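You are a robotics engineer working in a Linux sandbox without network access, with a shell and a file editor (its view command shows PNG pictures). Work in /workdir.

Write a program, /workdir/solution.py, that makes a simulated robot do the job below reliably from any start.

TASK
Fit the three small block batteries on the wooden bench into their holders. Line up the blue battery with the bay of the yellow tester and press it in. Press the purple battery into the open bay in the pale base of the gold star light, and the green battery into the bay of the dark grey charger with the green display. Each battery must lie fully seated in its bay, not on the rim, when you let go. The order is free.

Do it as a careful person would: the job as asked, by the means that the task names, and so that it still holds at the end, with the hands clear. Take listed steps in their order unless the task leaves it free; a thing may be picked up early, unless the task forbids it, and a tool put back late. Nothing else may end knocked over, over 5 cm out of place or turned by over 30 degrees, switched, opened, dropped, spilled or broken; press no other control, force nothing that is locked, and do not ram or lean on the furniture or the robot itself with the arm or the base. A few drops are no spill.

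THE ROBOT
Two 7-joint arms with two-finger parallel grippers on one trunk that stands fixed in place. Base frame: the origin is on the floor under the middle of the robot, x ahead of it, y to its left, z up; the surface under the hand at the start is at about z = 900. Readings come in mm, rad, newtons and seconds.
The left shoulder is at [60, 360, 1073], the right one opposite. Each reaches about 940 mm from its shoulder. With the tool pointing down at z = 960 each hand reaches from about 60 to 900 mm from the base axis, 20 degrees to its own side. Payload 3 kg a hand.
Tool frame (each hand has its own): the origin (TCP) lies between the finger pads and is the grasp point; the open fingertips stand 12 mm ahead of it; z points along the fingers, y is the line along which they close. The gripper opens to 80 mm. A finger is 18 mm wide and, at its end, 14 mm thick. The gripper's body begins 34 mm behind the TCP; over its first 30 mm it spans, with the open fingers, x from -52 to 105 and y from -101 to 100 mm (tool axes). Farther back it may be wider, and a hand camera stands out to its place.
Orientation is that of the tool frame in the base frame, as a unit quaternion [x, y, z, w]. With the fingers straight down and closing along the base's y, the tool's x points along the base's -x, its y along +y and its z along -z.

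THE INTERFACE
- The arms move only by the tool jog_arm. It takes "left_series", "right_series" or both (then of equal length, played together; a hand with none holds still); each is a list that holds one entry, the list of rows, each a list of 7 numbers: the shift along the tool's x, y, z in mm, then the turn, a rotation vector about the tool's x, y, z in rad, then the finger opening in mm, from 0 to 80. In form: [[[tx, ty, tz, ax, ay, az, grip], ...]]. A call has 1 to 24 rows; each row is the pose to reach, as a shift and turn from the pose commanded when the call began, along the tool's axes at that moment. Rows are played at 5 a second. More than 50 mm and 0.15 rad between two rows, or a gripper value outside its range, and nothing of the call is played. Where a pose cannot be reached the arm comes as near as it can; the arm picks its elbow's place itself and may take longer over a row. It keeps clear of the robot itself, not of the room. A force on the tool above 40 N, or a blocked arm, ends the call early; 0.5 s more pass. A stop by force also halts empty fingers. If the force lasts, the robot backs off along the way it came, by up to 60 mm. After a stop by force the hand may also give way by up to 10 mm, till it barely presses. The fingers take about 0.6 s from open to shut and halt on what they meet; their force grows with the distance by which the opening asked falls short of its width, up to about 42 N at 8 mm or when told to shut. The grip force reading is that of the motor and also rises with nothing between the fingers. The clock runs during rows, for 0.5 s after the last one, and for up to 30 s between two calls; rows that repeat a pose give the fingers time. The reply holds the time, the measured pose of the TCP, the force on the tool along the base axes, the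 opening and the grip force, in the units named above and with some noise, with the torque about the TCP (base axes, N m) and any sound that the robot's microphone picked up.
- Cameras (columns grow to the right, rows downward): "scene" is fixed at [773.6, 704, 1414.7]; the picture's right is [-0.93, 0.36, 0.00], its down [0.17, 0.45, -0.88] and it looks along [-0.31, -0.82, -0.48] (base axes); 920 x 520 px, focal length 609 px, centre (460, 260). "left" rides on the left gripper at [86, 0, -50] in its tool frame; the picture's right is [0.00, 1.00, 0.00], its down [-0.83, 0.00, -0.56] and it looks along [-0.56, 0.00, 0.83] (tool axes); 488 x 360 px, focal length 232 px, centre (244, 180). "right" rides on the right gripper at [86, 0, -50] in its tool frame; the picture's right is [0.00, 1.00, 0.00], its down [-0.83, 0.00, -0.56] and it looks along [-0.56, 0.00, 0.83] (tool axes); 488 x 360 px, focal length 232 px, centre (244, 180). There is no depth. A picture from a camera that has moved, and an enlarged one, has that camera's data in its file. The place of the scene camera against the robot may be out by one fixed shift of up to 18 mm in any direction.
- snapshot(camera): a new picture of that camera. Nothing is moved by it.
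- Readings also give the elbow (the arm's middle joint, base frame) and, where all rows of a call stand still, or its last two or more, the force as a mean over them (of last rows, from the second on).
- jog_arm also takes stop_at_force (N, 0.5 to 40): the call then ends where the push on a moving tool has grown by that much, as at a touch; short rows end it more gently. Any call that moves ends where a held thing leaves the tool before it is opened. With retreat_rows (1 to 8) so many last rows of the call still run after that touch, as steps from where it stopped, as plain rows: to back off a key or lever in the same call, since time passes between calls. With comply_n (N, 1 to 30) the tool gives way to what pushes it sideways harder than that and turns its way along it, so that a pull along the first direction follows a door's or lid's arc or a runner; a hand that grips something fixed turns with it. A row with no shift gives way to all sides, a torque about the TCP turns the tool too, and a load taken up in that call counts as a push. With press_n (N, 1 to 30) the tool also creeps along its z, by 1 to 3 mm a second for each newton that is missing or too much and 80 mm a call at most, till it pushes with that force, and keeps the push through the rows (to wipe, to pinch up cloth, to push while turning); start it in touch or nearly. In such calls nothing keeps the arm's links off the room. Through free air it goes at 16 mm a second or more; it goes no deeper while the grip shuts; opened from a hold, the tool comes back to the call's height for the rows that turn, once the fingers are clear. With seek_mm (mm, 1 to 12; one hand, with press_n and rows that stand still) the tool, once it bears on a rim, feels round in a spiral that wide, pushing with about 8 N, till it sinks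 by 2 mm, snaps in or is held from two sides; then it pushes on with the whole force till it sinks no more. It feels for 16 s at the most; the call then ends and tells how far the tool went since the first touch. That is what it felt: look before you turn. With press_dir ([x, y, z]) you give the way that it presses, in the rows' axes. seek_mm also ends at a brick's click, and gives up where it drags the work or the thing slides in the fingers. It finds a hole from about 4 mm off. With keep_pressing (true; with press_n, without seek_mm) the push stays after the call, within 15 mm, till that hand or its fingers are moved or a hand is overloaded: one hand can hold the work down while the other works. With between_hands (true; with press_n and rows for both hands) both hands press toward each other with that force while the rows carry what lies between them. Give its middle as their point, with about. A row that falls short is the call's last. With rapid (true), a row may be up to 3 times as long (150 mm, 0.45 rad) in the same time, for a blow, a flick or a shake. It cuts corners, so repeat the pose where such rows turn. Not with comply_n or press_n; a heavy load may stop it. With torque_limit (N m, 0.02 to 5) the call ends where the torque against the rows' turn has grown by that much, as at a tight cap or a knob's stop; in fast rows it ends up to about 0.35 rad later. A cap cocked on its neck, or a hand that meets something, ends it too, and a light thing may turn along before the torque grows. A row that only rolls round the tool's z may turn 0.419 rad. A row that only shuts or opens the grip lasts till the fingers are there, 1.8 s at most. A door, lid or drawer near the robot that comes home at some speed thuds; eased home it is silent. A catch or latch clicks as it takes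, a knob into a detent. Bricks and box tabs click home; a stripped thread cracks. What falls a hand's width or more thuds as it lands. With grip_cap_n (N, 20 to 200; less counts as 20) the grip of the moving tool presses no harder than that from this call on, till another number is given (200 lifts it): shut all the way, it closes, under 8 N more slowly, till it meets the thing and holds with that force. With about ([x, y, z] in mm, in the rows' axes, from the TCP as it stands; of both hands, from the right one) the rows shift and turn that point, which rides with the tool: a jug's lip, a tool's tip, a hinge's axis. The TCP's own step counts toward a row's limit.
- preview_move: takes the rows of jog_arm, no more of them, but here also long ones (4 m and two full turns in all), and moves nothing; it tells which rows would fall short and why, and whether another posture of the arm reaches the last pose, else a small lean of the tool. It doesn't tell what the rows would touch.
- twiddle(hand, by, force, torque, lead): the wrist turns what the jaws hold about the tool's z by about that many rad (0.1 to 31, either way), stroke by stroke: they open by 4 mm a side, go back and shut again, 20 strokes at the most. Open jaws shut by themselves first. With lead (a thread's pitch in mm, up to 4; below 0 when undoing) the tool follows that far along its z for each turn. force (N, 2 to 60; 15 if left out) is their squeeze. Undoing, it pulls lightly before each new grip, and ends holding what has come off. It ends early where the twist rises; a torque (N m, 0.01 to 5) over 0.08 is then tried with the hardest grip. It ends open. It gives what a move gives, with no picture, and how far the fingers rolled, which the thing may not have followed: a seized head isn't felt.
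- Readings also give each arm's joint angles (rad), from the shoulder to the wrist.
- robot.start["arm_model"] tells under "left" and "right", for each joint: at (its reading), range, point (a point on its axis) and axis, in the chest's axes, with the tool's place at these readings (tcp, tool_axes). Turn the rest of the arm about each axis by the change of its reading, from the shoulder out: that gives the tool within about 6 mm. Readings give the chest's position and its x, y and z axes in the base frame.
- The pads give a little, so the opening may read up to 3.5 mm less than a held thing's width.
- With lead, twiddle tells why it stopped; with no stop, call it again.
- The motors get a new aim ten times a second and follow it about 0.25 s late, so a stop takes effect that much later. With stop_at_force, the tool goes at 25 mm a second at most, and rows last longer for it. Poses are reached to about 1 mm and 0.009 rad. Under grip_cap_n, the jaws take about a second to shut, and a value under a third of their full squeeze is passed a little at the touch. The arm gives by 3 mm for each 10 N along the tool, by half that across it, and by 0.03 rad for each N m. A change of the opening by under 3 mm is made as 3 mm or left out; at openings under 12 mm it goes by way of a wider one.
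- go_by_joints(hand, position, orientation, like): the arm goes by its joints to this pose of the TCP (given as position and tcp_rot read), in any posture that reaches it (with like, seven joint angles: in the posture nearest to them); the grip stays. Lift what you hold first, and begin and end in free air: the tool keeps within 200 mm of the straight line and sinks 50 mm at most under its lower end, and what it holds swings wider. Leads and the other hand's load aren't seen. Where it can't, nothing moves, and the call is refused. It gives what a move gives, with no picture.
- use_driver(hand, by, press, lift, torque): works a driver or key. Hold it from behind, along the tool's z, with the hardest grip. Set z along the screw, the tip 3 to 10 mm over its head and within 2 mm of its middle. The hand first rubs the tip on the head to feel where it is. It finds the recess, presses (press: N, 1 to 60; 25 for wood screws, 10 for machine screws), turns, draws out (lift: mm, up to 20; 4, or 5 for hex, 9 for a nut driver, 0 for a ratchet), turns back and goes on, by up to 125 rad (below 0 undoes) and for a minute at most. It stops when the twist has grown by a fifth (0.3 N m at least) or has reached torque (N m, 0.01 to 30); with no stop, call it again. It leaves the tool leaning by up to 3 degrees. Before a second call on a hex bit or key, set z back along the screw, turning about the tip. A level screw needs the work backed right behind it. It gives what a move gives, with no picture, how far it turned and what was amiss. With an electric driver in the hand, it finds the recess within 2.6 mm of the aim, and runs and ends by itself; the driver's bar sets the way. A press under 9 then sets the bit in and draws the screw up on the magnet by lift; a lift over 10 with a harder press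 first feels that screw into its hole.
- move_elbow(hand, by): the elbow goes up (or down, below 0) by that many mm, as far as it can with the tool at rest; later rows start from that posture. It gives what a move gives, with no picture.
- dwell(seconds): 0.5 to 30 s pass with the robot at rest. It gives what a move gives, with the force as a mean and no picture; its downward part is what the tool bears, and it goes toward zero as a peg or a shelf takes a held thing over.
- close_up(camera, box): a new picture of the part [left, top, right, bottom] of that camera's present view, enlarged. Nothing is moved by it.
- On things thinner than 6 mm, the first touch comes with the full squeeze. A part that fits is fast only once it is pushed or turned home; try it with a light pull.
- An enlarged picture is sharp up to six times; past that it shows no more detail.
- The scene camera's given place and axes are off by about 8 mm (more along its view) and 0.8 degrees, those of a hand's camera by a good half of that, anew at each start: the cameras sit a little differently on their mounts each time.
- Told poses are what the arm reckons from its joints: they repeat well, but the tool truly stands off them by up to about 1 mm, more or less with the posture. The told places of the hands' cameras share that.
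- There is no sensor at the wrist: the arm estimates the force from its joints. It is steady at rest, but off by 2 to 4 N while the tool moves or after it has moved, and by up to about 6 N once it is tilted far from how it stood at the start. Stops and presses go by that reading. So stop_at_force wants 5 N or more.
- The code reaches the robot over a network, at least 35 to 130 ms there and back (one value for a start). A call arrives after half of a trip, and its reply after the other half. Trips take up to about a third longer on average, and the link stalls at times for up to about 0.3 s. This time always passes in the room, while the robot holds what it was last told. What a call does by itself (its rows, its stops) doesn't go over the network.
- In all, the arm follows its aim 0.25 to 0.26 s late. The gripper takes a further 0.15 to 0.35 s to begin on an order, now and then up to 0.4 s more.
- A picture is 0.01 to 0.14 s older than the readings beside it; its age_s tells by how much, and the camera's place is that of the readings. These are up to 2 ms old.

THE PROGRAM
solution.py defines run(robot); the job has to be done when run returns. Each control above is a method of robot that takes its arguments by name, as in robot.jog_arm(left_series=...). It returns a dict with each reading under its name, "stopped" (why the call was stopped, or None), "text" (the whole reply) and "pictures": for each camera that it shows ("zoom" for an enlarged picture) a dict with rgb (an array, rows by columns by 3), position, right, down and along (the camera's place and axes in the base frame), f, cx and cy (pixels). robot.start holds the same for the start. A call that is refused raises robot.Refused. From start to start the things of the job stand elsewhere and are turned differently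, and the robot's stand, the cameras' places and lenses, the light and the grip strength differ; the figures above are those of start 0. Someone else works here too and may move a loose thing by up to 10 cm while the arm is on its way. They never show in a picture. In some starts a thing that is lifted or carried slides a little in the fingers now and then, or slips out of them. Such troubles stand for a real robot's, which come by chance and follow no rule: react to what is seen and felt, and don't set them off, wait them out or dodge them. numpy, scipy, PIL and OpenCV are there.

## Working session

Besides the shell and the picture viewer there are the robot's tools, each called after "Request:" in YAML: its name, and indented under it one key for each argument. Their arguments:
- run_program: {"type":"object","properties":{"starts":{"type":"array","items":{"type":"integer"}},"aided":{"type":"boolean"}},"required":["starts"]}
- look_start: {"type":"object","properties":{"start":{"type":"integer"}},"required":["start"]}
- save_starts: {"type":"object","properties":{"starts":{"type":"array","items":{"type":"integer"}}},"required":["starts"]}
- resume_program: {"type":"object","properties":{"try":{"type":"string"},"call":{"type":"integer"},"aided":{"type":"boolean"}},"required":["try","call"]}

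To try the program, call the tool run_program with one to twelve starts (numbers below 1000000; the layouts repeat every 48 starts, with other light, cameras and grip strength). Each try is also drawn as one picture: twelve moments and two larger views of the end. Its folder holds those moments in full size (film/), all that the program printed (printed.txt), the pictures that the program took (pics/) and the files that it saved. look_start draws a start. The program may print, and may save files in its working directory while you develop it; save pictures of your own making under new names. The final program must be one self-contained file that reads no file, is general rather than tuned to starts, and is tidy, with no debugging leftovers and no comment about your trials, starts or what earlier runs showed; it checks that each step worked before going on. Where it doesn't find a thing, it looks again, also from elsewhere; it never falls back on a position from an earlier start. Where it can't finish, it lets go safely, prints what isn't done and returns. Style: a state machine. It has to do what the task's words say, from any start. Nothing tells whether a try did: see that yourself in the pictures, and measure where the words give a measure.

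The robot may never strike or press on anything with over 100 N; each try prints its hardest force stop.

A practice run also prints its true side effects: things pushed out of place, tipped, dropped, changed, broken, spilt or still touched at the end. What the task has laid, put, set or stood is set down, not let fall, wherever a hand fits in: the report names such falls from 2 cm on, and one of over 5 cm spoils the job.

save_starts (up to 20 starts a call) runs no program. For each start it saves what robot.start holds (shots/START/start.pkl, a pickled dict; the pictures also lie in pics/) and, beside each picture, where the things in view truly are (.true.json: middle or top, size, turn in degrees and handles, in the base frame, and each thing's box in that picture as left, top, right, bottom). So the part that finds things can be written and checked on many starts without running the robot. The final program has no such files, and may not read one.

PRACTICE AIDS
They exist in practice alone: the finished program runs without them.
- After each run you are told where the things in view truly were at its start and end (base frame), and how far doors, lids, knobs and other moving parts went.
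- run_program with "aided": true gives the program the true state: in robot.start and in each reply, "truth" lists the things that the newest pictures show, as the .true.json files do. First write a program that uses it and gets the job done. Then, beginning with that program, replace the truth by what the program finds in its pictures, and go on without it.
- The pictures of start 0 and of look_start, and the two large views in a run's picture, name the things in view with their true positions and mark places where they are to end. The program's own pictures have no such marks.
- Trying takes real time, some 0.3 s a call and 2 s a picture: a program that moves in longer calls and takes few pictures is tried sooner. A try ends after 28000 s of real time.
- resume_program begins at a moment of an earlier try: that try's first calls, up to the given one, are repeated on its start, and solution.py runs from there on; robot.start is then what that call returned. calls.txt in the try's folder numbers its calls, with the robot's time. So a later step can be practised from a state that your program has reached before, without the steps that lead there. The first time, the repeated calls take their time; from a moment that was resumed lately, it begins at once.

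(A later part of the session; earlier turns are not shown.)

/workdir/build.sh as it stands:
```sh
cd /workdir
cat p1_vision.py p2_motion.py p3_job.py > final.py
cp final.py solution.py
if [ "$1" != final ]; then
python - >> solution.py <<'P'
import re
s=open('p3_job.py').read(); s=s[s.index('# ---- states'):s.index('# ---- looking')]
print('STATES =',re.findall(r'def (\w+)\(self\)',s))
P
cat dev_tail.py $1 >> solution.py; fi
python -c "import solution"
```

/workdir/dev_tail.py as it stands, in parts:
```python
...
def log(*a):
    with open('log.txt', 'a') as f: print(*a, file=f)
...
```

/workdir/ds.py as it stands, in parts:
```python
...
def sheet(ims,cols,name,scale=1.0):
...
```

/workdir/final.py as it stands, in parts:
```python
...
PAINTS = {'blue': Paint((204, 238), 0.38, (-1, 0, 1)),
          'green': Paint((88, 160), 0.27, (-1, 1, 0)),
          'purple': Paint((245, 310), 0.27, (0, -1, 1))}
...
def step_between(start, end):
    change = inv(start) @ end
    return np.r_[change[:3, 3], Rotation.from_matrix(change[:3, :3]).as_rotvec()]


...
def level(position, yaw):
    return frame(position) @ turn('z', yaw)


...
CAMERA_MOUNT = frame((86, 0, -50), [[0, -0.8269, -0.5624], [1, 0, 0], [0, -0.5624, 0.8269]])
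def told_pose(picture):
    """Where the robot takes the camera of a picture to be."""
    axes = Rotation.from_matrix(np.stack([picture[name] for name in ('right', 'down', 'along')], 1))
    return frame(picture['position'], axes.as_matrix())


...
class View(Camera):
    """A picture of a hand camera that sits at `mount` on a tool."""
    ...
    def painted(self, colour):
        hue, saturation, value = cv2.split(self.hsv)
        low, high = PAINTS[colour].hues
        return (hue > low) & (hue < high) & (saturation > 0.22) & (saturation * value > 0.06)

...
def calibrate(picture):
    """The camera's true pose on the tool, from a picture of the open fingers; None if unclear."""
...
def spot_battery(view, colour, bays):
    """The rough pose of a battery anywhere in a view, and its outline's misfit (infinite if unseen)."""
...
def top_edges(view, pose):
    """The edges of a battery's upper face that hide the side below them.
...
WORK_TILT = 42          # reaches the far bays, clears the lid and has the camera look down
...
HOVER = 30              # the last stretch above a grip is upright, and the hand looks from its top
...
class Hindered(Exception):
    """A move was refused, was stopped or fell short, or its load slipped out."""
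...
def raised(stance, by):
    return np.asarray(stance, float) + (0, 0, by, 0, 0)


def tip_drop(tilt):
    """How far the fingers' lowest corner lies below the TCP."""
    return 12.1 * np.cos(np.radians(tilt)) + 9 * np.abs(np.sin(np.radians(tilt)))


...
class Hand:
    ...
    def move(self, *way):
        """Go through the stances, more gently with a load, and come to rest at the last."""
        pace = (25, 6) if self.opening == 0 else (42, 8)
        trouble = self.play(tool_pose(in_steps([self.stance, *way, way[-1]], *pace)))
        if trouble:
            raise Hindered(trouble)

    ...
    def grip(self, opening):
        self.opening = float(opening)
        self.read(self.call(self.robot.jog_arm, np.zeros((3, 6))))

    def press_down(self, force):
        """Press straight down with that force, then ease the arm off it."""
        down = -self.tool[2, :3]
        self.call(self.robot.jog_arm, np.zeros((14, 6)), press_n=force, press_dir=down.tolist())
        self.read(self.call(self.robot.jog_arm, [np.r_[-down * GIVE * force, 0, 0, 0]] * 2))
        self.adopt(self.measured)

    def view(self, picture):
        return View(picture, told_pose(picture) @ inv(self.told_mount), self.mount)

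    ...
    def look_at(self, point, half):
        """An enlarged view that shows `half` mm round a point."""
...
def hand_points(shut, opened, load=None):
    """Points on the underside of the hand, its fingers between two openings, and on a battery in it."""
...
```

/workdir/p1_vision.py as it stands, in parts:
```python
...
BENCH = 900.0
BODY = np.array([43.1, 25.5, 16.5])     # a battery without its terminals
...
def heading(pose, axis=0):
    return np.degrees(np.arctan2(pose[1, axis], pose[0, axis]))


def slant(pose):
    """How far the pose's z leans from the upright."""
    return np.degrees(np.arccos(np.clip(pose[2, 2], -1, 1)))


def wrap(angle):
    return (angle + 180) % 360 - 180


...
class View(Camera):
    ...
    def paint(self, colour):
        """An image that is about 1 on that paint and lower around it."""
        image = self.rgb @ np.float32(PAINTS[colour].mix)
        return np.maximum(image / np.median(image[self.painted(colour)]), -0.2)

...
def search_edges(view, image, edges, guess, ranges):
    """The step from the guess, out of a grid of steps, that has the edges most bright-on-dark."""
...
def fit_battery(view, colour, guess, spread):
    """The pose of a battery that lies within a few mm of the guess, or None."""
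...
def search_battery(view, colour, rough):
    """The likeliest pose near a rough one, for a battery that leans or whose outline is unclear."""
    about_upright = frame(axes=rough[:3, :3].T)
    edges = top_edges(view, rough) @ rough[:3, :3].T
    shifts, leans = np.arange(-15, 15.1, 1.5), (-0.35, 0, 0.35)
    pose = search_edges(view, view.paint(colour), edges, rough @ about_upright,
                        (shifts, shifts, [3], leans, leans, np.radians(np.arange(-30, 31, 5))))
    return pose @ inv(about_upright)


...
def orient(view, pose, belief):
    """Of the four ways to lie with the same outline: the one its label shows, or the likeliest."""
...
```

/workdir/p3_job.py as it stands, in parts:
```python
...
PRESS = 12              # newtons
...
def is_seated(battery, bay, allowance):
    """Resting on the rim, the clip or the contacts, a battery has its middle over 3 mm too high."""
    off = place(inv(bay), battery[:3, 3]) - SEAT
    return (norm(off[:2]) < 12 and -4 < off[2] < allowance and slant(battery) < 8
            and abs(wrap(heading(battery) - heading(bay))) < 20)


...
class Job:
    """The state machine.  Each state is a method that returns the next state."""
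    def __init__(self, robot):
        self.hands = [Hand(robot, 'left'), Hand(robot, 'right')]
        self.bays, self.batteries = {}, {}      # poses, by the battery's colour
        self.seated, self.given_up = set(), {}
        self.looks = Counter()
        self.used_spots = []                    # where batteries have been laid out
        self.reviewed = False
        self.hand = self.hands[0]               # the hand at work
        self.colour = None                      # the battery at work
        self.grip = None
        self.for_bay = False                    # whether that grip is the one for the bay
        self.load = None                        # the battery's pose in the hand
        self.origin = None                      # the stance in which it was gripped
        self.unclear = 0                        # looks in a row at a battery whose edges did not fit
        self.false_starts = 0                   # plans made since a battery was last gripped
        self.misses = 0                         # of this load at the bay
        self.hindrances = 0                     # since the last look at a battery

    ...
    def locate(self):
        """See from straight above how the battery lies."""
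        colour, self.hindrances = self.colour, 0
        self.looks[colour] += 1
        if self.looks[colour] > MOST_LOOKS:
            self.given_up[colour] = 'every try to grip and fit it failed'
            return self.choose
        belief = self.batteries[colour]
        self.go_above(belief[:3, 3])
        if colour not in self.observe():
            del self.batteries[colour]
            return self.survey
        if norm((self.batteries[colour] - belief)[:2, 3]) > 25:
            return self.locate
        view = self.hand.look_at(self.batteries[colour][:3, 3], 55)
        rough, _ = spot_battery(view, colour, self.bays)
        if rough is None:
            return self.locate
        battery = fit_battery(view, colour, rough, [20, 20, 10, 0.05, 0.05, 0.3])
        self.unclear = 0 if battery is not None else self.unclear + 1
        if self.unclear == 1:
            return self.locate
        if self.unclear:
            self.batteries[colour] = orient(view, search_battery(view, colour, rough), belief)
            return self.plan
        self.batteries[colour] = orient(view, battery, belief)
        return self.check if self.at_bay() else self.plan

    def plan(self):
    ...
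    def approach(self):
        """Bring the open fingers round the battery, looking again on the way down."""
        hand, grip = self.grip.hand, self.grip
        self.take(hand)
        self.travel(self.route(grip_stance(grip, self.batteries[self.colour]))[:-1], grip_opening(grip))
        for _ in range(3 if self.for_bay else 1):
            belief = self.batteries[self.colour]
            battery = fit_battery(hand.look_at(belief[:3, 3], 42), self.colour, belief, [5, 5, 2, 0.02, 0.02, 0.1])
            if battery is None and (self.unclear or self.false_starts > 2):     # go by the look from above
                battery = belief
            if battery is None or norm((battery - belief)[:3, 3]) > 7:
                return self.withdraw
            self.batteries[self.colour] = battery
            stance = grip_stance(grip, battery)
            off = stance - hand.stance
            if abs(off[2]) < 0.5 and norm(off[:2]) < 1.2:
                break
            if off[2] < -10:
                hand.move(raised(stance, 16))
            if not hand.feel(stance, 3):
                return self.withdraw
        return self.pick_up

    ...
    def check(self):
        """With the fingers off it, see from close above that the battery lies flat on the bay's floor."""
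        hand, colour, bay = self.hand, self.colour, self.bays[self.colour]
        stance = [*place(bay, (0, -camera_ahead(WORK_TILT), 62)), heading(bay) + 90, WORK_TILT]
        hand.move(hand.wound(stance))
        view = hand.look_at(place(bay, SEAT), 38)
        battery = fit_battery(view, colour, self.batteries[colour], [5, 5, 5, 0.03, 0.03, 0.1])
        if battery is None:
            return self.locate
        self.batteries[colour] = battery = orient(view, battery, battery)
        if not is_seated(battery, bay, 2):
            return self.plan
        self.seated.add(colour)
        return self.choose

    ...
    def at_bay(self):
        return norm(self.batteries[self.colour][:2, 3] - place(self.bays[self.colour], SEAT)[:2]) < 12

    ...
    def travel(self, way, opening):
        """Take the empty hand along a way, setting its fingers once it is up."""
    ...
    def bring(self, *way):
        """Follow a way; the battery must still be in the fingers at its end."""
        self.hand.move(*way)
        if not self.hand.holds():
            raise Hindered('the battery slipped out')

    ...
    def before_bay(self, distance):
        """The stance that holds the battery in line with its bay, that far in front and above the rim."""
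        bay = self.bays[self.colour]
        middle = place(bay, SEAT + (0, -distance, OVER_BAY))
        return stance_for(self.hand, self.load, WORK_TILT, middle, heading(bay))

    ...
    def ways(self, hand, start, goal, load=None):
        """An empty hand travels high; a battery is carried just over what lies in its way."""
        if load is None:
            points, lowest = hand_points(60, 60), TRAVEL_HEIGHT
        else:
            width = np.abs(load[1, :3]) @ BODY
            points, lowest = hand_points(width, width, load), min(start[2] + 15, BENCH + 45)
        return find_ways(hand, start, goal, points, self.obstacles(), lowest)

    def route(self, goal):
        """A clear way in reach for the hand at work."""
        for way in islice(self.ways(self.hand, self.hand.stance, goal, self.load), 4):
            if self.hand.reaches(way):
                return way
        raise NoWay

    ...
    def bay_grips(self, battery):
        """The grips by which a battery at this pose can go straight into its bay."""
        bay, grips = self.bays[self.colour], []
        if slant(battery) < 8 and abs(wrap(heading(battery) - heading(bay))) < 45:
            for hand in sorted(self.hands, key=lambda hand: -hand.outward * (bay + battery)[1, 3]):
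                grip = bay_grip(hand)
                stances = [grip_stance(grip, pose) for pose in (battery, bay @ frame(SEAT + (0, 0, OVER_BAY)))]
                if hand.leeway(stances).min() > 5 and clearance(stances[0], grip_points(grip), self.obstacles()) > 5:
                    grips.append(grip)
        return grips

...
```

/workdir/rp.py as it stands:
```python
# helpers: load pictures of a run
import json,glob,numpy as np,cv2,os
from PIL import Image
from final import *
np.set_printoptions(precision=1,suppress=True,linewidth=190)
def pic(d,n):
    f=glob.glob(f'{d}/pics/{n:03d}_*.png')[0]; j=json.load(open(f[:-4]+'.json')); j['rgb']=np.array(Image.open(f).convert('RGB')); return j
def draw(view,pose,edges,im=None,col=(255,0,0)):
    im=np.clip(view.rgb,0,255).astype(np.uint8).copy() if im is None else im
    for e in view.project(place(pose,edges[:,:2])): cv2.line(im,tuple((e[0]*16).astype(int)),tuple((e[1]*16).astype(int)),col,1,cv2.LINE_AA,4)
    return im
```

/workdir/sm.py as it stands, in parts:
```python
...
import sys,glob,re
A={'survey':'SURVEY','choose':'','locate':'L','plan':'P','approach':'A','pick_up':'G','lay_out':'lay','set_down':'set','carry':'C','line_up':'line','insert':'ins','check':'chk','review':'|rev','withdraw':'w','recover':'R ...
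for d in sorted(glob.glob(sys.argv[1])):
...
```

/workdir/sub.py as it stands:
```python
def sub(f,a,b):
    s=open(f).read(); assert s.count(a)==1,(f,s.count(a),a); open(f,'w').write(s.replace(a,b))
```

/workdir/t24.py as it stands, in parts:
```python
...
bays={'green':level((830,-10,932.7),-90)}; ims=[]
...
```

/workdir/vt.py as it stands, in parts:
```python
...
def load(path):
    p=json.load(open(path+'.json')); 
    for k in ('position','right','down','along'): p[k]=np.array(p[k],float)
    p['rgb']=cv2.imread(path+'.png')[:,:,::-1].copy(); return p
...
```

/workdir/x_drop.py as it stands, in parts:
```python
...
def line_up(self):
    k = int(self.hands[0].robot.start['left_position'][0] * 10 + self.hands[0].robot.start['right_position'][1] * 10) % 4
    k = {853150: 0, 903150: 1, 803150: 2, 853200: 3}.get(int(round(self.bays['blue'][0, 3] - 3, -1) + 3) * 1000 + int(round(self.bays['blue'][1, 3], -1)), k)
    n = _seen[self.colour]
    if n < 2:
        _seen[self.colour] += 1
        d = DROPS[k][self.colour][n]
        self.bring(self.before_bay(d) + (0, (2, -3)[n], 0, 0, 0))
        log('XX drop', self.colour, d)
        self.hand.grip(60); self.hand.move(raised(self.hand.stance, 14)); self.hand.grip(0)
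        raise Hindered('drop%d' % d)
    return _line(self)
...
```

```bash
cd /workdir; python - <<'P'
from sub import sub
sub('p3_job.py', """        battery = fit_battery(view, colour, rough, [20, 20, 10, 0.05, 0.05, 0.3])
        self.unclear = 0 if battery is not None else self.unclear + 1
        if self.unclear == 1:
            return self.locate
        if self.unclear:
            self.batteries[colour] = orient(view, search_battery(view, colour, rough), belief)
            return self.plan
        self.batteries[colour] = orient(view, battery, belief)
        return self.check if self.at_bay() else self.plan
""", """        fitted = fit_battery(view, colour, rough, [20, 20, 10, 0.05, 0.05, 0.3])
        battery = orient(view, search_battery(view, colour, rough) if fitted is None else fitted, belief)
        in_bay = is_seated(battery, self.bays[colour], 7)
        self.may_lean = fitted is None or in_bay or battery[2, 3] > rough[2, 3] + 4
        if self.may_lean:
            battery[2, 3] = rough[2, 3]     # so that it is gripped as low as there is room
        self.batteries[colour] = battery
        return self.press_home if in_bay else self.plan

    def press_home(self):
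        \"\"\"Press on a battery found in its bay with the fingertips, which feel if it is on the floor.\"\"\"
        hand, bay = self.hand, self.bays[self.colour]
        stance = [*self.batteries[self.colour][:2, 3], bay[2, 3] + BODY[2] + tip_drop(WORK_TILT),
                  heading(bay) + 90, WORK_TILT]
        self.travel(self.route(raised(stance, 16)), 12)
        hand.press_down(PRESS)
        home = hand.stance[2] < stance[2] + 2.6
        hand.move(raised(hand.stance, HOVER))
        if not home:
            return self.plan
        self.seated.add(self.colour)
        return self.choose
""")
sub('p3_job.py', """        self.unclear = 0                        # looks in a row at a battery whose edges did not fit
""", """        self.may_lean = False                   # whether it may rest with an edge on a rim
""")
sub('p3_job.py', """            belief = self.batteries[self.colour]
            battery = fit_battery(hand.look_at(belief[:3, 3], 42), self.colour, belief, [5, 5, 2, 0.02, 0.02, 0.1])
            if battery is None and (self.unclear or self.false_starts > 2):     # go by the look from above
                battery = belief
""", """            battery = belief = self.batteries[self.colour]
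            if not self.may_lean and self.false_starts < 4:     # else the look from above has to do
                battery = fit_battery(hand.look_at(belief[:3, 3], 42), self.colour, belief, [5, 5, 2, 0.02, 0.02, 0.1])
""")
sub('p3_job.py', """        if battery is None:
            return self.locate
        self.batteries[colour] = battery = orient(view, battery, battery)
        if not is_seated(battery, bay, 2):
            return self.plan
        self.seated.add(colour)
""", """        if battery is None or not is_seated(orient(view, battery, battery), bay, 2):
            return self.locate
        self.batteries[colour] = battery
        self.seated.add(colour)
""")
sub('p3_job.py', """        if slant(battery) < 8 and abs(wrap(heading(battery) - heading(bay))) < 45:
""", """        if not self.may_lean and slant(battery) < 8 and abs(wrap(heading(battery) - heading(bay))) < 45:
""")
sub('p3_job.py', """            points, lowest = hand_points(width, width, load), min(start[2] + 15, BENCH + 45)
""", """            gripped_at = start if self.load is None else self.origin
            points, lowest = hand_points(width, width, load), gripped_at[2] + 15
""")
sub('p1_vision.py', """    shifts, leans = np.arange(-15, 15.1, 1.5), (-0.35, 0, 0.35)
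    pose = search_edges(view, view.paint(colour), edges, rough @ about_upright,
                        (shifts, shifts, [3], leans, leans, np.radians(np.arange(-30, 31, 5))))
""", """    shifts = np.arange(-15, 15.1, 1.5)
    pose = search_edges(view, view.paint(colour), edges, rough @ about_upright,
                        (shifts, shifts, [3], [0], [0], np.radians(np.arange(-30, 31, 5))))
""")
P
sh build.sh final; cat t24.py; grep -n "bat None" runs/027_start*/log.txt | cut -c1-120 | head -40
```

```text
from rp import *; from ds import sheet
import time
d='runs/024_start17'; p=pic(d,int(sorted(glob.glob(d+'/pics/*_right.png'))[1].split('/')[-1][:3])); m=calibrate(p)
bays={'green':level((830,-10,932.7),-90)}; ims=[]
fs=[f for f in sorted(glob.glob(d+'/pics/*zoom.png')) if norm(np.array(json.load(open(f[:-4]+'.json'))['position'])-(800,-15,1130))<45]
for f in fs[-3:]:
    q=pic(d,int(f.split('/')[-1][:3])); v=View(q,told_pose(q)@inv(CAMERA_MOUNT),m)
    r,mis=spot_battery(v,'green',bays); t=time.time(); s=search_battery(v,'green',r); t=time.time()-t
    b=fit_battery(v,'green',s,[20,20,10,0.3,0.3,0.3])
    for P in (r,s,b): print(None if P is None else (P[:3,3],round(heading(P)),round(slant(P)),P[2,:3]),end=' ')
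    print(t)
    im=draw(v,r,top_edges(v,r)); im=draw(v,s,top_edges(v,s),im,(255,255,0)); ims.append(im if b is None else draw(v,b,top_edges(v,b),im,(0,0,255)))
sheet(ims[:2],2,'a.png',0.9)
runs/027_start17/log.txt:147:   bat None  guess [794.   -6.3 939.4] yaw 108.0 sl 0.0
runs/027_start17/log.txt:153:   bat None  guess [800.6 -13.  956.3] yaw -89.7 sl 1.0
runs/027_start17/log.txt:156:   bat None  guess [793.5  -6.1 939.4] yaw 108.0 sl 0.0
runs/027_start17/log.txt:162:   bat None  guess [800.6 -12.8 956.3] yaw -89.7 sl 0.9
runs/027_start17/log.txt:165:   bat None  guess [793.6  -6.1 939.4] yaw 108.0 sl 0.0
runs/027_start17/log.txt:171:   bat None  guess [800.7 -12.9 956.7] yaw -89.8 sl 0.8
runs/027_start17/log.txt:172:   bat None  guess [800.7 -12.9 956.7] yaw -89.8 sl 0.8
runs/027_start17/log.txt:177:   bat None  guess [793.5  -6.1 939.4] yaw 108.0 sl 0.0
runs/027_start17/log.txt:183:   bat None  guess [800.9 -12.8 956.4] yaw -89.7 sl 1.0
runs/027_start17/log.txt:184:   bat None  guess [800.9 -12.8 956.4] yaw -89.7 sl 1.0
runs/027_start17/log.txt:189:   bat None  guess [793.4  -5.9 939.4] yaw 108.0 sl 0.0
runs/027_start17/log.txt:195:   bat None  guess [800.8 -13.  956.6] yaw -89.7 sl 1.0
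runs/027_start17/log.txt:205:   bat None  guess [791.7  -4.8 939.4] yaw 108.0 sl 0.0
runs/027_start17/log.txt:208:   bat None  guess [791.3  -4.8 939.4] yaw 108.0 sl 0.0
runs/027_start26/log.txt:135:   bat None  guess [779.9 154.  953.9] yaw -90.0 sl 0.6
runs/027_start26/log.txt:142:   bat None  guess [775.6 153.6 953.7] yaw -89.7 sl 0.9
runs/027_start26/log.txt:149:   bat None  guess [775.3 153.4 953.4] yaw -89.7 sl 1.0
runs/027_start26/log.txt:269:   bat None  guess [746.5 -56.8 941. ] yaw 120.0 sl 0.0
runs/027_start26/log.txt:275:   bat None  guess [753.2 -63.4 956.4] yaw -89.7 sl 0.7
runs/027_start26/log.txt:278:   bat None  guess [746.1 -56.5 941. ] yaw 120.0 sl 0.0
runs/027_start26/log.txt:284:   bat None  guess [753.2 -63.2 956.3] yaw -89.7 sl 0.7
runs/027_start26/log.txt:287:   bat None  guess [746.  -56.6 941. ] yaw 120.0 sl 0.0
runs/027_start26/log.txt:293:   bat None  guess [753.2 -63.2 956.4] yaw -89.8 sl 0.7
runs/027_start26/log.txt:294:   bat None  guess [753.2 -63.2 956.4] yaw -89.8 sl 0.7
runs/027_start26/log.txt:299:   bat None  guess [746.3 -56.6 941. ] yaw 120.0 sl 0.0
runs/027_start26/log.txt:305:   bat None  guess [753.  -63.5 956.5] yaw -89.7 sl 0.7
runs/027_start26/log.txt:306:   bat None  guess [753.  -63.5 956.5] yaw -89.7 sl 0.7
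runs/027_start26/log.txt:315:   bat None  guess [753.7 -63.9 956.7] yaw -89.8 sl 0.8
runs/027_start5/log.txt:71:   bat None  guess [857.  148.7 939.6] yaw 72.0 sl 0.0
runs/027_start5/log.txt:73:   bat None  guess [857.1 148.5 939.6] yaw 66.0 sl 0.0
runs/027_start5/log.txt:77:   bat None  guess [855.6 150.  942.6] yaw 68.5 sl 151.6
runs/027_start5/log.txt:243:   bat None  guess [763.6 -51.7 939.7] yaw 90.0 sl 0.0
runs/027_start5/log.txt:245:   bat None  guess [764.3 -51.5 939.7] yaw 90.0 sl 0.0
runs/027_start5/log.txt:249:   bat None  guess [753.8 -54.5 942.7] yaw -90.0 sl 20.1
runs/027_start5/log.txt:270:   bat None  guess [792.6 -60.7 939.6] yaw 102.0 sl 0.0
runs/027_start5/log.txt:272:   bat None  guess [792.2 -60.4 939.6] yaw 120.0 sl 0.0
```

```bash
cd /workdir; cat > t28.py <<'P'
from rp import *; from ds import sheet
import final
ims=[]
for d,bay,tgt in (('runs/027_start17',(830,-10),(800,-15)),('runs/027_start26',(780,-60),(753,-63)),('runs/027_start5',(830,-60),(756,-54)),('runs/027_start5',(830,-60),(795,-60))):
    bays={'green':level((*bay,932.7),-90)}; M={}
    for s in('left','right'):
        for f in sorted(glob.glob(d+f'/pics/*_{s}.png'))[1:4]:
            m=calibrate(pic(d,int(f.split('/')[-1][:3])))
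            if m is not None: M.setdefault(s,m)
    fs=sorted(glob.glob(d+'/pics/*.png')); k=0; side=None
    for f in fs:
        if 'zoom' not in f: side=f[:-4].split('_')[-1]; continue
        P=np.array(json.load(open(f[:-4]+'.json'))['position'])
        if norm(P[:2]-tgt)>40 or P[2]<1100: continue
        q=pic(d,int(f.split('/')[-1][:3])); v=View(q,told_pose(q)@inv(CAMERA_MOUNT),M[side])
        r,mis=spot_battery(v,'green',bays)
        if r is None or fit_battery(v,'green',r,[20,20,10,.05,.05,.3]) is not None: continue
        s=search_battery(v,'green',r); b=fit_battery(v,'green',s,[20,20,10,.05,.05,.3])
        print(f,[None if P is None else (P[:3,3],round(heading(P)),round(slant(P))) for P in (r,s,b)])
        im=draw(v,r,top_edges(v,r)); im=draw(v,s,top_edges(v,s),im,(255,255,0))
        ims+=[im,np.uint8(np.clip(v.paint('green')*200,0,255))*v.painted('green')]; k+=1
        if k==1: break
sheet([cv2.resize(i,(350,258)) for i in ims],4,'a.png')
P
python t28.py
```

```text
runs/027_start17/pics/277_zoom.png [(array([794.8,  -6.3, 941. ]), 108, 0), (array([802.3, -10.8, 944. ]), 88, 0), (array([803.6, -13.5, 957.7]), 90, 0)]
runs/027_start26/pics/460_zoom.png [(array([746.4, -57.3, 941. ]), 120, 0), (array([753.9, -63.3, 944. ]), 90, 0), (array([754.9, -64.6, 957.2]), 90, 0)]
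runs/027_start5/pics/424_zoom.png [(array([763.9, -51.2, 941. ]), 90, 0), (array([754.9, -54.2, 944. ]), 90, 0), (array([755.3, -53.5, 938.5]), 90, 1)]
runs/027_start5/pics/428_zoom.png [(array([764.7, -51. , 941. ]), 90, 0), (array([755.7, -54. , 944. ]), 90, 0), (array([755.6, -53.5, 938.5]), 90, 0)]
```

View /workdir/v/a.png

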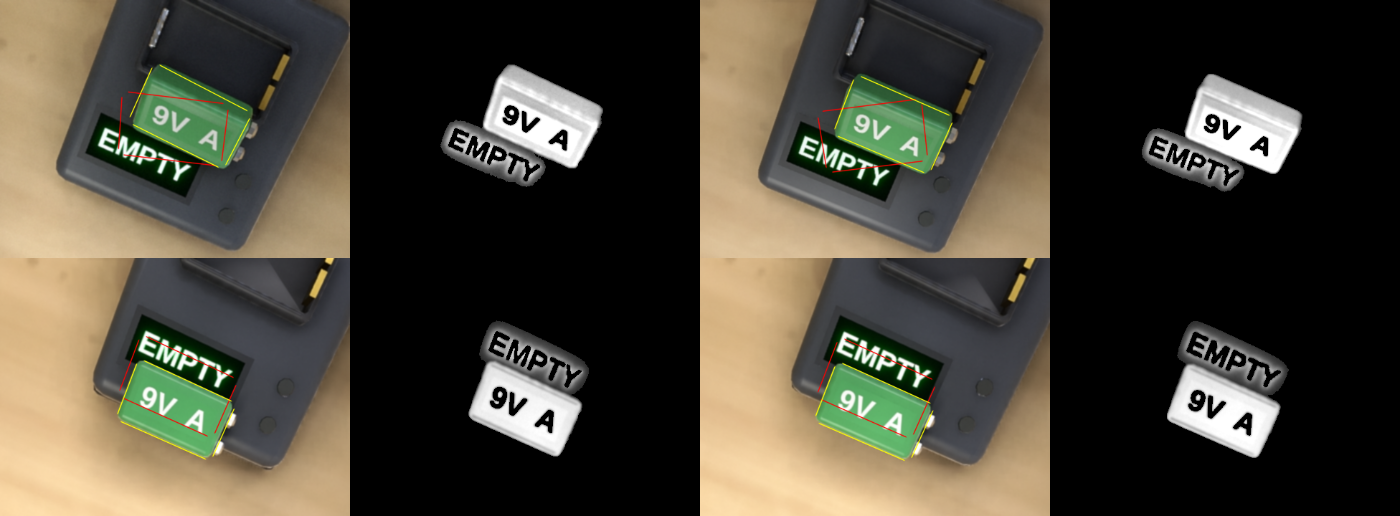

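```bash
cd /workdir; cat > t29.py <<'P'
from rp import *; import sys,re
n=0; bad=0
for d in sorted(glob.glob('runs/02[167]_*')):
    M={}
    for s in('left','right'):
        for f in sorted(glob.glob(d+f'/pics/*_{s}.png'))[1:4]:
            m=calibrate(pic(d,int(f.split('/')[-1][:3])))
            if m is not None: M.setdefault(s,m)
    side=None
    for f in sorted(glob.glob(d+'/pics/*.png')):
        if 'zoom' not in f: side=f[:-4].split('_')[-1]; continue
        P=np.array(json.load(open(f[:-4]+'.json'))['position'])
        if not 1100<P[2]<1140 or side not in M: continue
        q=pic(d,int(f.split('/')[-1][:3])); v=View(q,told_pose(q)@inv(CAMERA_MOUNT),M[side])
        c=max(PAINTS,key=lambda c:v.painted(c)[120:240,170:320].mean())
        if v.painted(c)[120:240,170:320].mean()<0.2 or P[0]>745: continue
        r,mis=spot_battery(v,c,{})
        if r is None: continue
        a=fit_battery(v,c,r,[20,20,10,.05,.05,.3]); s=search_battery(v,c,r); b=fit_battery(v,c,s,[20,20,10,.05,.05,.3]); n+=1
        if a is None or b is None or norm((a-b)[:3,3])>1.5 or norm(step_between(a,b)[3:])>0.04 or a[2,3]-r[2,3]>3:
            bad+=1; print(f,c,[None if P is None else (P[:3,3],round(heading(P)),round(slant(P))) for P in (r,s,a,b)])
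print(n,bad)
P
OMP_NUM_THREADS=1 python t29.py | sed 's/array//g' | cut -c1-230
```

```text
runs/021_start3/pics/472_zoom.png green [(([714.7,  -7.5, 921.5]), 6, 90), (([714.7,  -7.5, 924.5]), 1, 90), (([714.9,  -9.7, 922.6]), 96, 90), (([714.7,  -7.2, 923.1]), -88, 90)]
runs/021_start3/pics/573_zoom.png purple [(([ 666.4, -447.6,  921.5]), 96, 90), (([ 666.4, -447.6,  924.5]), 91, 90), (([ 665.1, -448. ,  923. ]), 6, 90), (([ 666.4, -447.9,  922.9]), 172, 90)]
runs/026_start300/pics/282_zoom.png purple [(([ 728. , -294.8,  912.8]), 90, 90), (([ 728. , -294.8,  915.8]), 90, 90), (([ 727.9, -294.5,  913.2]), 90, 90), (([ 727.9, -295.1,  912.7]), 90, 90)]
runs/026_start300/pics/657_zoom.png purple [(([ 726.4, -298.7,  912.8]), 90, 90), (([ 726.4, -298.7,  915.8]), 85, 90), (([ 726.4, -298.9,  912.6]), 88, 90), (([ 726.5, -298.4,  913.2]), 88, 90)]
runs/027_start26/pics/300_zoom.png blue [(([604.4, 147. , 908.2]), 90, 0), (([604.4, 150. , 911.2]), 90, 0), (([602.3, 148.1, 936.4]), 91, 0), (([602.3, 148.1, 936.3]), 91, 1)]
132 5
```

```bash
cd /workdir; python - <<'P'
from sub import sub
sub('p3_job.py', """        fitted = fit_battery(view, colour, rough, [20, 20, 10, 0.05, 0.05, 0.3])
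        battery = orient(view, search_battery(view, colour, rough) if fitted is None else fitted, belief)
""", """        rough = search_battery(view, colour, rough)
        fitted = fit_battery(view, colour, rough, [20, 20, 10, 0.05, 0.05, 0.3])
        battery = orient(view, rough if fitted is None else fitted, belief)
""")
sub('p1_vision.py', """(shifts, shifts, [3], [0], [0], np.radians""", """(shifts, shifts, [0], [0], [0], np.radians""")
sub('p1_vision.py', '''"""The likeliest pose near a rough one, for a battery that leans or whose outline is unclear."""''',
 '''"""A better pose near a rough one, whose outline may have taken in the charger's display."""''')
P
sh build.sh final; OMP_NUM_THREADS=1 python t28.py | sed 's/array//g'; OMP_NUM_THREADS=1 python t29.py | sed 's/array//g' | cut -c1-230
cat > x_drop2.py <<'P'

_line = Job.line_up; _seen = Counter()
_rng = np.random.default_rng(SEED)
def line_up(self):
    n = _seen[self.colour]
    if n < 2:
        _seen[self.colour] += 1
        d = (_rng.uniform(12, 45), _rng.uniform(-1, 9))[n]
        self.bring(self.before_bay(d) + (0, _rng.uniform(-3, 3), 0, 0, 0))
        log('XX drop', self.colour, d)
        self.hand.grip(60); self.hand.move(raised(self.hand.stance, 14)); self.hand.grip(0)
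        raise Hindered('drop%d' % d)
    return _line(self)
Job.line_up = line_up
P
sed -i 's/^_rng = .*/_rng = None/; s/^    n = _seen\[self.colour\]/    global _rng; _rng = _rng or np.random.default_rng(int(abs(self.hands[0].robot.start["left_position"][0] * 10)))\n    n = _seen[self.colour]/' x_drop2.py
sed -i "s/'plan':'P'/'plan':'P','press_home':'PRESS'/" sm.py
sh build.sh x_drop2.py
```

```text
runs/027_start17/pics/277_zoom.png [(([794.8,  -6.3, 941. ]), 108, 0), (([802.3, -12.3, 941. ]), 93, 0), (([803.6, -13.4, 957.5]), 90, 0)]
runs/027_start26/pics/460_zoom.png [(([746.4, -57.3, 941. ]), 120, 0), (([753.9, -63.3, 941. ]), 90, 0), (([754.9, -64.6, 957.2]), 90, 0)]
runs/027_start5/pics/424_zoom.png [(([763.9, -51.2, 941. ]), 90, 0), (([754.9, -54.2, 941. ]), 90, 0), (([755.3, -53.5, 938.5]), 90, 1)]
runs/027_start5/pics/428_zoom.png [(([764.7, -51. , 941. ]), 90, 0), (([755.7, -54. , 941. ]), 90, 0), (([755.6, -53.5, 938.4]), 90, 0)]
runs/021_start3/pics/472_zoom.png green [(([714.7,  -7.5, 921.5]), 6, 90), (([714.7,  -7.5, 921.5]), 1, 90), (([714.9,  -9.7, 922.6]), 96, 90), (([714.7,  -6.7, 923. ]), -89, 90)]
runs/021_start3/pics/573_zoom.png purple [(([ 666.4, -447.6,  921.5]), 96, 90), (([ 666.4, -447.6,  921.5]), 91, 90), (([ 665.1, -448. ,  923. ]), 6, 90), (([ 666.5, -447.9,  922.9]), 178, 90)]
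runs/026_start300/pics/282_zoom.png purple [(([ 728. , -294.8,  912.8]), 90, 90), (([ 728. , -296.3,  912.8]), 90, 90), (([ 727.9, -294.5,  913.2]), 90, 90), (([ 727.9, -295.2,  913. ]), 90, 90)]
runs/026_start300/pics/404_zoom.png purple [(([ 727.5, -294.9,  912.8]), 90, 90), (([ 727.5, -296.4,  912.8]), 90, 90), (([ 727.6, -295.5,  912.8]), 90, 90), (([ 727.5, -295.1,  912.8]), 90, 90)]
runs/026_start300/pics/657_zoom.png purple [(([ 726.4, -298.7,  912.8]), 90, 90), (([ 726.4, -298.7,  912.8]), 85, 90), (([ 726.4, -298.9,  912.6]), 88, 90), (([ 726.5, -298.4,  913.1]), 88, 90)]
runs/027_start26/pics/300_zoom.png blue [(([604.4, 147. , 908.2]), 90, 0), (([604.4, 150. , 908.2]), 90, 0), (([602.3, 148.1, 936.4]), 91, 0), (([602.3, 148.1, 936.3]), 91, 0)]
132 6
```

Request:
run_program:
  starts: [26,17,300,301]

```text
start 26: the program ran to its end; ended at 1057 s after 590 calls; force stops 0; side effects: none; picture: runs/028_start26/film.png
truly, at the start (base frame, mm): rechargeable battery middle [626.0, 272.0, 908.0], turned 69.0 degrees; battery tester bay top [803.0, 150.0, 930.0], turned -90.0 degrees; rechargeable battery middle [552.0, -409.0, 908.0], turned -145.0 degrees; star light battery bay top [793.0, -345.0, 922.0], turned -90.0 degrees; rechargeable battery middle [550.0, -54.0, 908.0], turned 1.0 degrees; battery charger bay top [780.0, -60.0, 932.0], turned -90.0 degrees; battery tester test key middle [712.0, 150.0, 931.0], slid to -0.0 (shut 0.0, open 2.0); battery tester middle [758.0, 150.0, 921.0], turned -90.0 degrees; star light battery lid middle [830.0, -345.0, 954.0], turned to 85.0 degrees (shut 0.0, open 85.0); bubble wand wheel middle [823.0, 470.0, 1060.0], turned to 0.0 degrees (shut 0.0, open 360.0); bubble machine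 power switch middle [888.0, 410.0, 1103.0], slid to -0.0 (shut 0.0, open 2.0); star marquee light middle [828.0, -380.0, 1075.0], turned -90.0 degrees; hire bench second drawer middle [651.0, -193.0, 797.0], slid to 0.0 (shut 0.0, open 320.0); battery charger middle [760.0, -60.0, 922.0], turned -90.0 degrees; star marquee light power switch middle [783.0, -440.0, 923.0], slid to -0.0 (shut 0.0, open 2.0); bubble mix beaker middle [568.0, 550.0, 970.0], turned 180.0 degrees
truly, at the end (base frame, mm): rechargeable battery middle [600.0, 47.0, 908.0], turned 92.0 degrees; battery tester bay top [803.0, 150.0, 930.0], turned -90.0 degrees; rechargeable battery middle [754.0, -343.0, 928.0], turned -90.0 degrees; star light battery bay top [793.0, -345.0, 922.0], turned -90.0 degrees; rechargeable battery middle [724.0, -60.0, 938.0], turned -78.0 degrees; battery charger bay top [780.0, -60.0, 932.0], turned -90.0 degrees; star marquee light middle [828.0, -380.0, 1075.0], turned -90.0 degrees; star light battery lid middle [830.0, -345.0, 954.0], turned to 85.0 degrees (shut 0.0, open 85.0); star marquee light power switch middle [783.0, -440.0, 923.0], slid to -0.0 (shut 0.0, open 2.0); bubble mix beaker middle [568.0, 550.0, 970.0], turned 180.0 degrees; battery charger middle [760.0, -60.0, 922.0], turned -90.0 degrees; battery charger cord middle [962.0, -104.0, 939.0]; bubble feed cup middle [793.0, 470.0, 951.0], turned 180.0 degrees; battery tester test key middle [712.0, 150.0, 931.0], slid to -0.0 (shut 0.0, open 2.0); bubble machine power switch middle [888.0, 410.0, 1103.0], slid to -0.0 (shut 0.0, open 2.0)
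truly, parts that move: battery tester test key slides from 0 (shut) to 2 (open) mm: -0 at the start, -0 to -0 on the way, -0 at the end; star light battery lid turns from 0 (shut) to 85 (open) degrees: 85 at the start, 85 to 85 on the way, 85 at the end; bubble wand wheel turns from 0 (shut) to 360 (open) degrees: 0 at the start, 0 to 0 on the way, 0 at the end; bubble machine power switch slides from 0 (shut) to 2 (open) mm: -0 at the start, -0 to -0 on the way, -0 at the end; hire bench second drawer slides from 0 (shut) to 320 (open) mm: 0 at the start, 0 to 0 on the way, 0 at the end; star marquee light power switch slides from 0 (shut) to 2 (open) mm: -0 at the start, -0 to -0 on the way, -0 at the end
Not done: the blue battery is not seated in the yellow tester; every try to grip and fit it failed.
Not done: the green battery is not seated in the charger; every try to grip and fit it failed.
Not done: the purple battery is not seated in the star light; every try to grip and fit it failed.

start 17: the program ran to its end; ended at 664 s after 410 calls; force stops 0; side effects: none; picture: runs/028_start17/film.png
truly, at the start (base frame, mm): rechargeable battery middle [581.0, -27.0, 908.0], turned -71.0 degrees; battery tester bay top [853.0, 200.0, 930.0], turned -90.0 degrees; rechargeable battery middle [612.0, -249.0, 908.0], turned 4.0 degrees; star light battery bay top [843.0, -295.0, 922.0], turned -90.0 degrees; rechargeable battery middle [594.0, -123.0, 908.0], turned -178.0 degrees; battery charger bay top [830.0, -10.0, 932.0], turned -90.0 degrees; battery tester test key middle [762.0, 200.0, 931.0], slid to -0.0 (shut 0.0, open 2.0); battery tester middle [808.0, 200.0, 921.0], turned -90.0 degrees; star marquee light power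 switch middle [833.0, -390.0, 923.0], slid to -0.0 (shut 0.0, open 2.0); battery charger middle [810.0, -10.0, 922.0], turned -90.0 degrees; star marquee light middle [878.0, -330.0, 1075.0], turned -90.0 degrees; star light battery lid middle [881.0, -295.0, 954.0], turned to 85.0 degrees (shut 0.0, open 85.0); bubble wand wheel middle [873.0, 520.0, 1060.0], turned to 0.0 degrees (shut 0.0, open 360.0)
truly, at the end (base frame, mm): rechargeable battery middle [854.0, 198.0, 939.0], turned -90.0 degrees; battery tester bay top [853.0, 198.0, 930.0], turned -91.0 degrees; rechargeable battery middle [843.0, -295.0, 931.0], turned -90.0 degrees; star light battery bay top [843.0, -295.0, 922.0], turned -90.0 degrees; rechargeable battery middle [831.0, -12.0, 941.0], turned -91.0 degrees; battery charger bay top [831.0, -12.0, 932.0], turned -91.0 degrees; battery tester test key middle [763.0, 200.0, 931.0], slid to -0.0 (shut 0.0, open 2.0)
truly, parts that move: battery tester test key slides from 0 (shut) to 2 (open) mm: -0 at the start, -0 to -0 on the way, -0 at the end; star marquee light power switch slides from 0 (shut) to 2 (open) mm: -0 at the start, -0 to -0 on the way, -0 at the end; star light battery lid turns from 0 (shut) to 85 (open) degrees: 85 at the start, 85 to 85 on the way, 85 at the end; bubble wand wheel turns from 0 (shut) to 360 (open) degrees: 0 at the start, 0 to 0 on the way, 0 at the end; hire bench second drawer slides from 0 (shut) to 320 (open) mm: 0 at the start, 0 to 0 on the way, 0 at the end; mirror ball globe turns from 0 (shut) to 360 (open) degrees: -0 at the start, -0 to -0 on the way, -0 at the end

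start 300: the program ran to its end; ended at 562 s after 379 calls; force stops 0; side effects: none; picture: runs/028_start300/film.png
truly, at the start (base frame, mm): rechargeable battery middle [772.0, 358.0, 908.0], turned -62.0 degrees; battery tester bay top [853.0, 200.0, 930.0], turned -90.0 degrees; rechargeable battery middle [593.0, -126.0, 908.0], turned 80.0 degrees; star light battery bay top [843.0, -295.0, 922.0], turned -90.0 degrees; rechargeable battery middle [683.0, 62.0, 908.0], turned -39.0 degrees; battery charger bay top [830.0, -10.0, 932.0], turned -90.0 degrees; battery tester test key middle [762.0, 200.0, 931.0], slid to -0.0 (shut 0.0, open 2.0); star marquee light middle [878.0, -330.0, 1075.0], turned -90.0 degrees; star light battery lid middle [880.0, -295.0, 954.0], turned to 85.0 degrees (shut 0.0, open 85.0); battery tester middle [808.0, 200.0, 921.0], turned -90.0 degrees; star marquee light power switch middle [833.0, -390.0, 923.0], slid to -0.0 (shut 0.0, open 2.0)
truly, at the end (base frame, mm): rechargeable battery middle [854.0, 198.0, 939.0], turned -91.0 degrees; battery tester bay top [853.0, 198.0, 930.0], turned -91.0 degrees; rechargeable battery middle [726.0, -348.0, 908.0], turned -90.0 degrees; star light battery bay top [843.0, -295.0, 922.0], turned -90.0 degrees; rechargeable battery middle [831.0, -11.0, 941.0], turned -91.0 degrees; battery charger bay top [831.0, -11.0, 932.0], turned -91.0 degrees; bubble mix beaker middle [618.0, 600.0, 970.0], turned 180.0 degrees; battery tester test key middle [762.0, 199.0, 931.0], slid to -0.0 (shut 0.0, open 2.0)
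truly, parts that move: battery tester test key slides from 0 (shut) to 2 (open) mm: -0 at the start, -0 to -0 on the way, -0 at the end; star light battery lid turns from 0 (shut) to 85 (open) degrees: 85 at the start, 85 to 85 on the way, 85 at the end; star marquee light power switch slides from 0 (shut) to 2 (open) mm: -0 at the start, -0 to -0 on the way, -0 at the end; bubble machine power switch slides from 0 (shut) to 2 (open) mm: -0 at the start, -0 to -0 on the way, -0 at the end; bubble wand wheel turns from 0 (shut) to 360 (open) degrees: 0 at the start, 0 to 0 on the way, 0 at the end; hire bench first drawer slides from 0 (shut) to 320 (open) mm: 0 at the start, 0 to 0 on the way, 0 at the end; hire bench second drawer slides from 0 (shut) to 320 (open) mm: 0 at the start, 0 to 0 on the way, 0 at the end; mirror ball globe turns from 0 (shut) to 360 (open) degrees: -0 at the start, -0 to -0 on the way, -0 at the end
Not done: the purple battery is not seated in the star light; every try to grip and fit it failed.

start 301: the program ran to its end; ended at 820 s after 453 calls; force stops 0; side effects: none; picture: runs/028_start301/film.png
truly, at the start (base frame, mm): rechargeable battery middle [709.0, 160.0, 908.0], turned 146.0 degrees; battery tester bay top [853.0, 250.0, 930.0], turned -90.0 degrees; rechargeable battery middle [759.0, -221.0, 908.0], turned -115.0 degrees; star light battery bay top [843.0, -245.0, 922.0], turned -90.0 degrees; rechargeable battery middle [642.0, -151.0, 908.0], turned -104.0 degrees; battery charger bay top [830.0, 40.0, 932.0], turned -90.0 degrees; battery tester test key middle [762.0, 250.0, 931.0], slid to -0.0 (shut 0.0, open 2.0); battery tester middle [808.0, 250.0, 921.0], turned -90.0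 degrees; star marquee light middle [878.0, -280.0, 1075.0], turned -90.0 degrees; star marquee light power switch middle [833.0, -340.0, 923.0], slid to -0.0 (shut 0.0, open 2.0); star light battery lid middle [881.0, -245.0, 954.0], turned to 85.0 degrees (shut 0.0, open 85.0); battery charger middle [810.0, 40.0, 922.0], turned -90.0 degrees; hire bench first drawer middle [701.0, 442.0, 797.0], slid to 0.0 (shut 0.0, open 320.0); bubble mix beaker middle [618.0, 650.0, 970.0], turned 180.0 degrees
truly, at the end (base frame, mm): rechargeable battery middle [853.0, 246.0, 939.0], turned -91.0 degrees; battery tester bay top [854.0, 246.0, 930.0], turned -92.0 degrees; rechargeable battery middle [844.0, -243.0, 931.0], turned -91.0 degrees; star light battery bay top [843.0, -242.0, 922.0], turned -91.0 degrees; rechargeable battery middle [832.0, 39.0, 941.0], turned -89.0 degrees; battery charger bay top [831.0, 39.0, 932.0], turned -91.0 degrees; battery tester test key middle [763.0, 249.0, 931.0], slid to -0.0 (shut 0.0, open 2.0)
truly, parts that move: battery tester test key slides from 0 (shut) to 2 (open) mm: -0 at the start, -0 to -0 on the way, -0 at the end; star marquee light power switch slides from 0 (shut) to 2 (open) mm: -0 at the start, -0 to -0 on the way, -0 at the end; star light battery lid turns from 0 (shut) to 85 (open) degrees: 85 at the start, 85 to 85 on the way, 85 at the end; hire bench first drawer slides from 0 (shut) to 320 (open) mm: 0 at the start, 0 to 0 on the way, 0 at the end; bubble wand wheel turns from 0 (shut) to 360 (open) degrees: 0 at the start, 0 to 0 on the way, 0 at the end; hire bench second drawer slides from 0 (shut) to 320 (open) mm: 0 at the start, 0 to 0 on the way, 0 at the end; mirror ball globe turns from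 0 (shut) to 360 (open) degrees: -0 at the start, -0 to -0 on the way, -0 at the end; mirror ball power switch slides from 0 (shut) to 2 (open) mm: -0 at the start, -0 to -0 on the way, -0 at the end
```

```bash
cd /workdir; python sm.py 'runs/028_*' 1500; grep -h "XX drop" runs/028_start26/log.txt; tail -40 runs/028_start300/log.txt | cut -c1-150 | sed 's/\] \[.*//'
```

```text
028_start17 SURVEY |BLUE L notseated P A G C REC w L notseated P A G lay set (stop) w L notseated P A bat? w L L notseated P A G C REC w L PRESS P A G lay set w L notseated P A G C line ins chk |GREEN L notseated P A G lay set w L notseated P A G C REC w L notseated P A G lay set w L notseated P A G C REC w L PRESS P A G lay set w L notseated P A G C line ins chk |PURPLE L notseated P A G lay set w L notseated P A G C REC w L notseated P A G C REC w L PRESS P A G lay set w L notseated P A G C line ins chk |rev fin u1
028_start26 SURVEY |BLUE L notseated P A bat? w L L notseated P A G lay set w L notseated P A G C REC w L L notseated P A G lay (stop) <('stopped in row 5 (left hand): the held th> REC w L notseated P A bat? w L notseated P A G lay set w L notseated P A G lay set (stop) w L notseated P A G lay set (stop) w L notseated P A G lay set w L notseated P A G lay set (stop) { w L notseated P A G lay set }* (stop) w L notseated P A G lay (stop) <('stopped in row 9 (left hand): the held th> REC w L L notseated P A G lay set w L notseated P A G lay set w L (stop) <('the hand did not get to its resting place> REC w L (stop) <('the hand did not get to its resting place> REC w L (stop) <('the hand did not get to its resting place> REC w L (stop) <('the hand did not get to its resting place> REC w L (stop) <('the hand did not get to its resting place> REC w L (stop) <('the hand did not get to its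 resting place> REC w L |GREEN L (stop) <('the hand did not get to its resting place> REC w L (stop) <('the hand did not get to its resting place> REC w L (stop) <('the hand did not get to its resting place> REC w L (stop) <('the hand did not get to its resting place> REC w L (stop) <('the hand did not get to its resting place> REC w L (stop) <('the hand did not get to its resting place> REC w L (stop) <('the hand did not get to its resting place> REC w L (stop) <('the hand did not get to its resting place> REC w L (stop) <('the hand did not get to its resting place> REC w L (stop) <('the hand did not get to it
028_start300 SURVEY |BLUE L notseated P A G C (stop) <('stopped in row 6 (left hand): the held th> REC w L L notseated P A G C REC w L notseated P A G C (stop) <('stopped in row 8 (left hand): the held th> REC w L L notseated P A G C REC w L PRESS P A G lay set w L notseated P A G C line ins chk |GREEN L notseated P A G lay set w L notseated P A G C REC w L notseated P A G C REC w L PRESS P A G lay (stop) <('stopped in row 6 (right hand): the held t> REC w L L PRESS |PURPLE L notseated P A G lay set w L notseated P A G C REC w L notseated P A G lay set w L notseated P A G lay set w L (stop) <('the hand did not get to its resting place> REC w L (stop) <('the hand did not get to its resting place> REC w L (stop) <('the hand did not get to its resting place> REC w L (stop) <('the hand did not get to its resting place> REC w L (stop) <('the hand did not get to its resting place> REC w L (stop) <('the hand did not get to its resting place> REC w L (stop) <('the hand did not get to its resting place> REC w L (stop) <('the hand did not get to its resting place> REC w L (stop) <('the hand did not get to its resting place> REC w L (stop) <('the hand did not get to its resting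 place> REC w L (stop) <('the hand did not get to its resting place> REC w L (stop) <('the hand did not get to its resting place> REC w L (stop) <('the hand did not get to its resting place> REC w L (stop) <('the hand did not get to its resting place> REC w L (stop) <('the hand did not get to its resting place> REC w L (stop) 
028_start301 SURVEY bay? |BLUE L notseated P A bat? w L L notseated P A G lay set w L notseated P A G C REC w L notseated P A G lay set (stop) w L notseated P A G C REC w L PRESS P A G lay set w L notseated P A G C line ins chk |GREEN L notseated P A G C REC w L { L notseated P A G lay set w }* L notseated P A G C REC w L notseated P A G lay set w L notseated P A G C line ins chk |PURPLE L notseated P A G C REC w L notseated P A G lay set w L notseated P A G C REC w L PRESS P A G lay set w L notseated P A G C line ins chk |rev fin u2
XX drop blue 27.625915681848035
XX drop purple 37.751024524466494
== withdraw green right [ 711.  -348.6 1174.1   -0.4   48.7
== locate green right [ 711.  -348.6 1174.1   -0.4   48.7
   STOP None [710.4, -348.6, 1175.1
   HINDERED Hindered('the hand did not get to its resting place')
== recover green right [ 710.4 -348.6 1175.1   -0.4   48.7
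== withdraw green right [ 710.4 -348.6 1175.1   -0.4   48.7
== locate green right [ 710.4 -348.6 1175.1   -0.4   48.7
   STOP None [710.6, -348.9, 1177.4
   HINDERED Hindered('the hand did not get to its resting place')
== recover green right [ 710.6 -348.9 1177.4   -0.4   48.7
== withdraw green right [ 710.6 -348.9 1177.4   -0.4   48.7
== locate green right [ 710.6 -348.9 1177.4   -0.4   48.7
   STOP None [710.5, -348.6, 1178.2
   HINDERED Hindered('the hand did not get to its resting place')
== recover green right [ 710.5 -348.6 1178.2   -0.4   48.7
== withdraw green right [ 710.5 -348.6 1178.2   -0.4   48.7
== locate green right [ 710.5 -348.6 1178.2   -0.4   48.7
   STOP None [709.9, -349.1, 1179.8
   HINDERED Hindered('the hand did not get to its resting place')
== recover green right [ 709.9 -349.1 1179.8   -0.4   49.2
== withdraw green right [ 709.9 -349.1 1179.8   -0.4   49.2
== locate green right [ 709.9 -349.1 1179.8   -0.4   49.2
   STOP None [709.2, -348.8, 1181.5
   HINDERED Hindered('the hand did not get to its resting place')
== recover green right [ 709.2 -348.8 1181.5   -0.4   49.2
== withdraw green right [ 709.2 -348.8 1181.5   -0.4   49.2
== locate green right [ 709.2 -348.8 1181.5   -0.4   49.2
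   STOP None [708.0, -348.7, 1186.8
   HINDERED Hindered('the hand did not get to its resting place')
== recover green right [ 708.  -348.7 1186.8   -0.3   49.7
== withdraw green right [ 708.  -348.7 1186.8   -0.3   49.7
== locate green right [ 708.  -348.7 1186.8   -0.3   49.7
   STOP None [449.6, -379.9, 1188.6
   UNTWIST right [-0.5 -0.6  0.3  2.3 -2.9 -0.6 -0.2
   bat [832.3 -10.1 941.6] yaw 89.4 sl 0.9 h 102.3 
   seated True [0.3 2.1 0.2]
== press_home green right [ 774.9  -38.4 1050.1   24.3   20.1
   press [831.2, -8.2, 964.6
== choose green right [831.8  -9.  989.6   0.   41.9
== finish green right [831.8  -9.  989.6   0.   41.9
```

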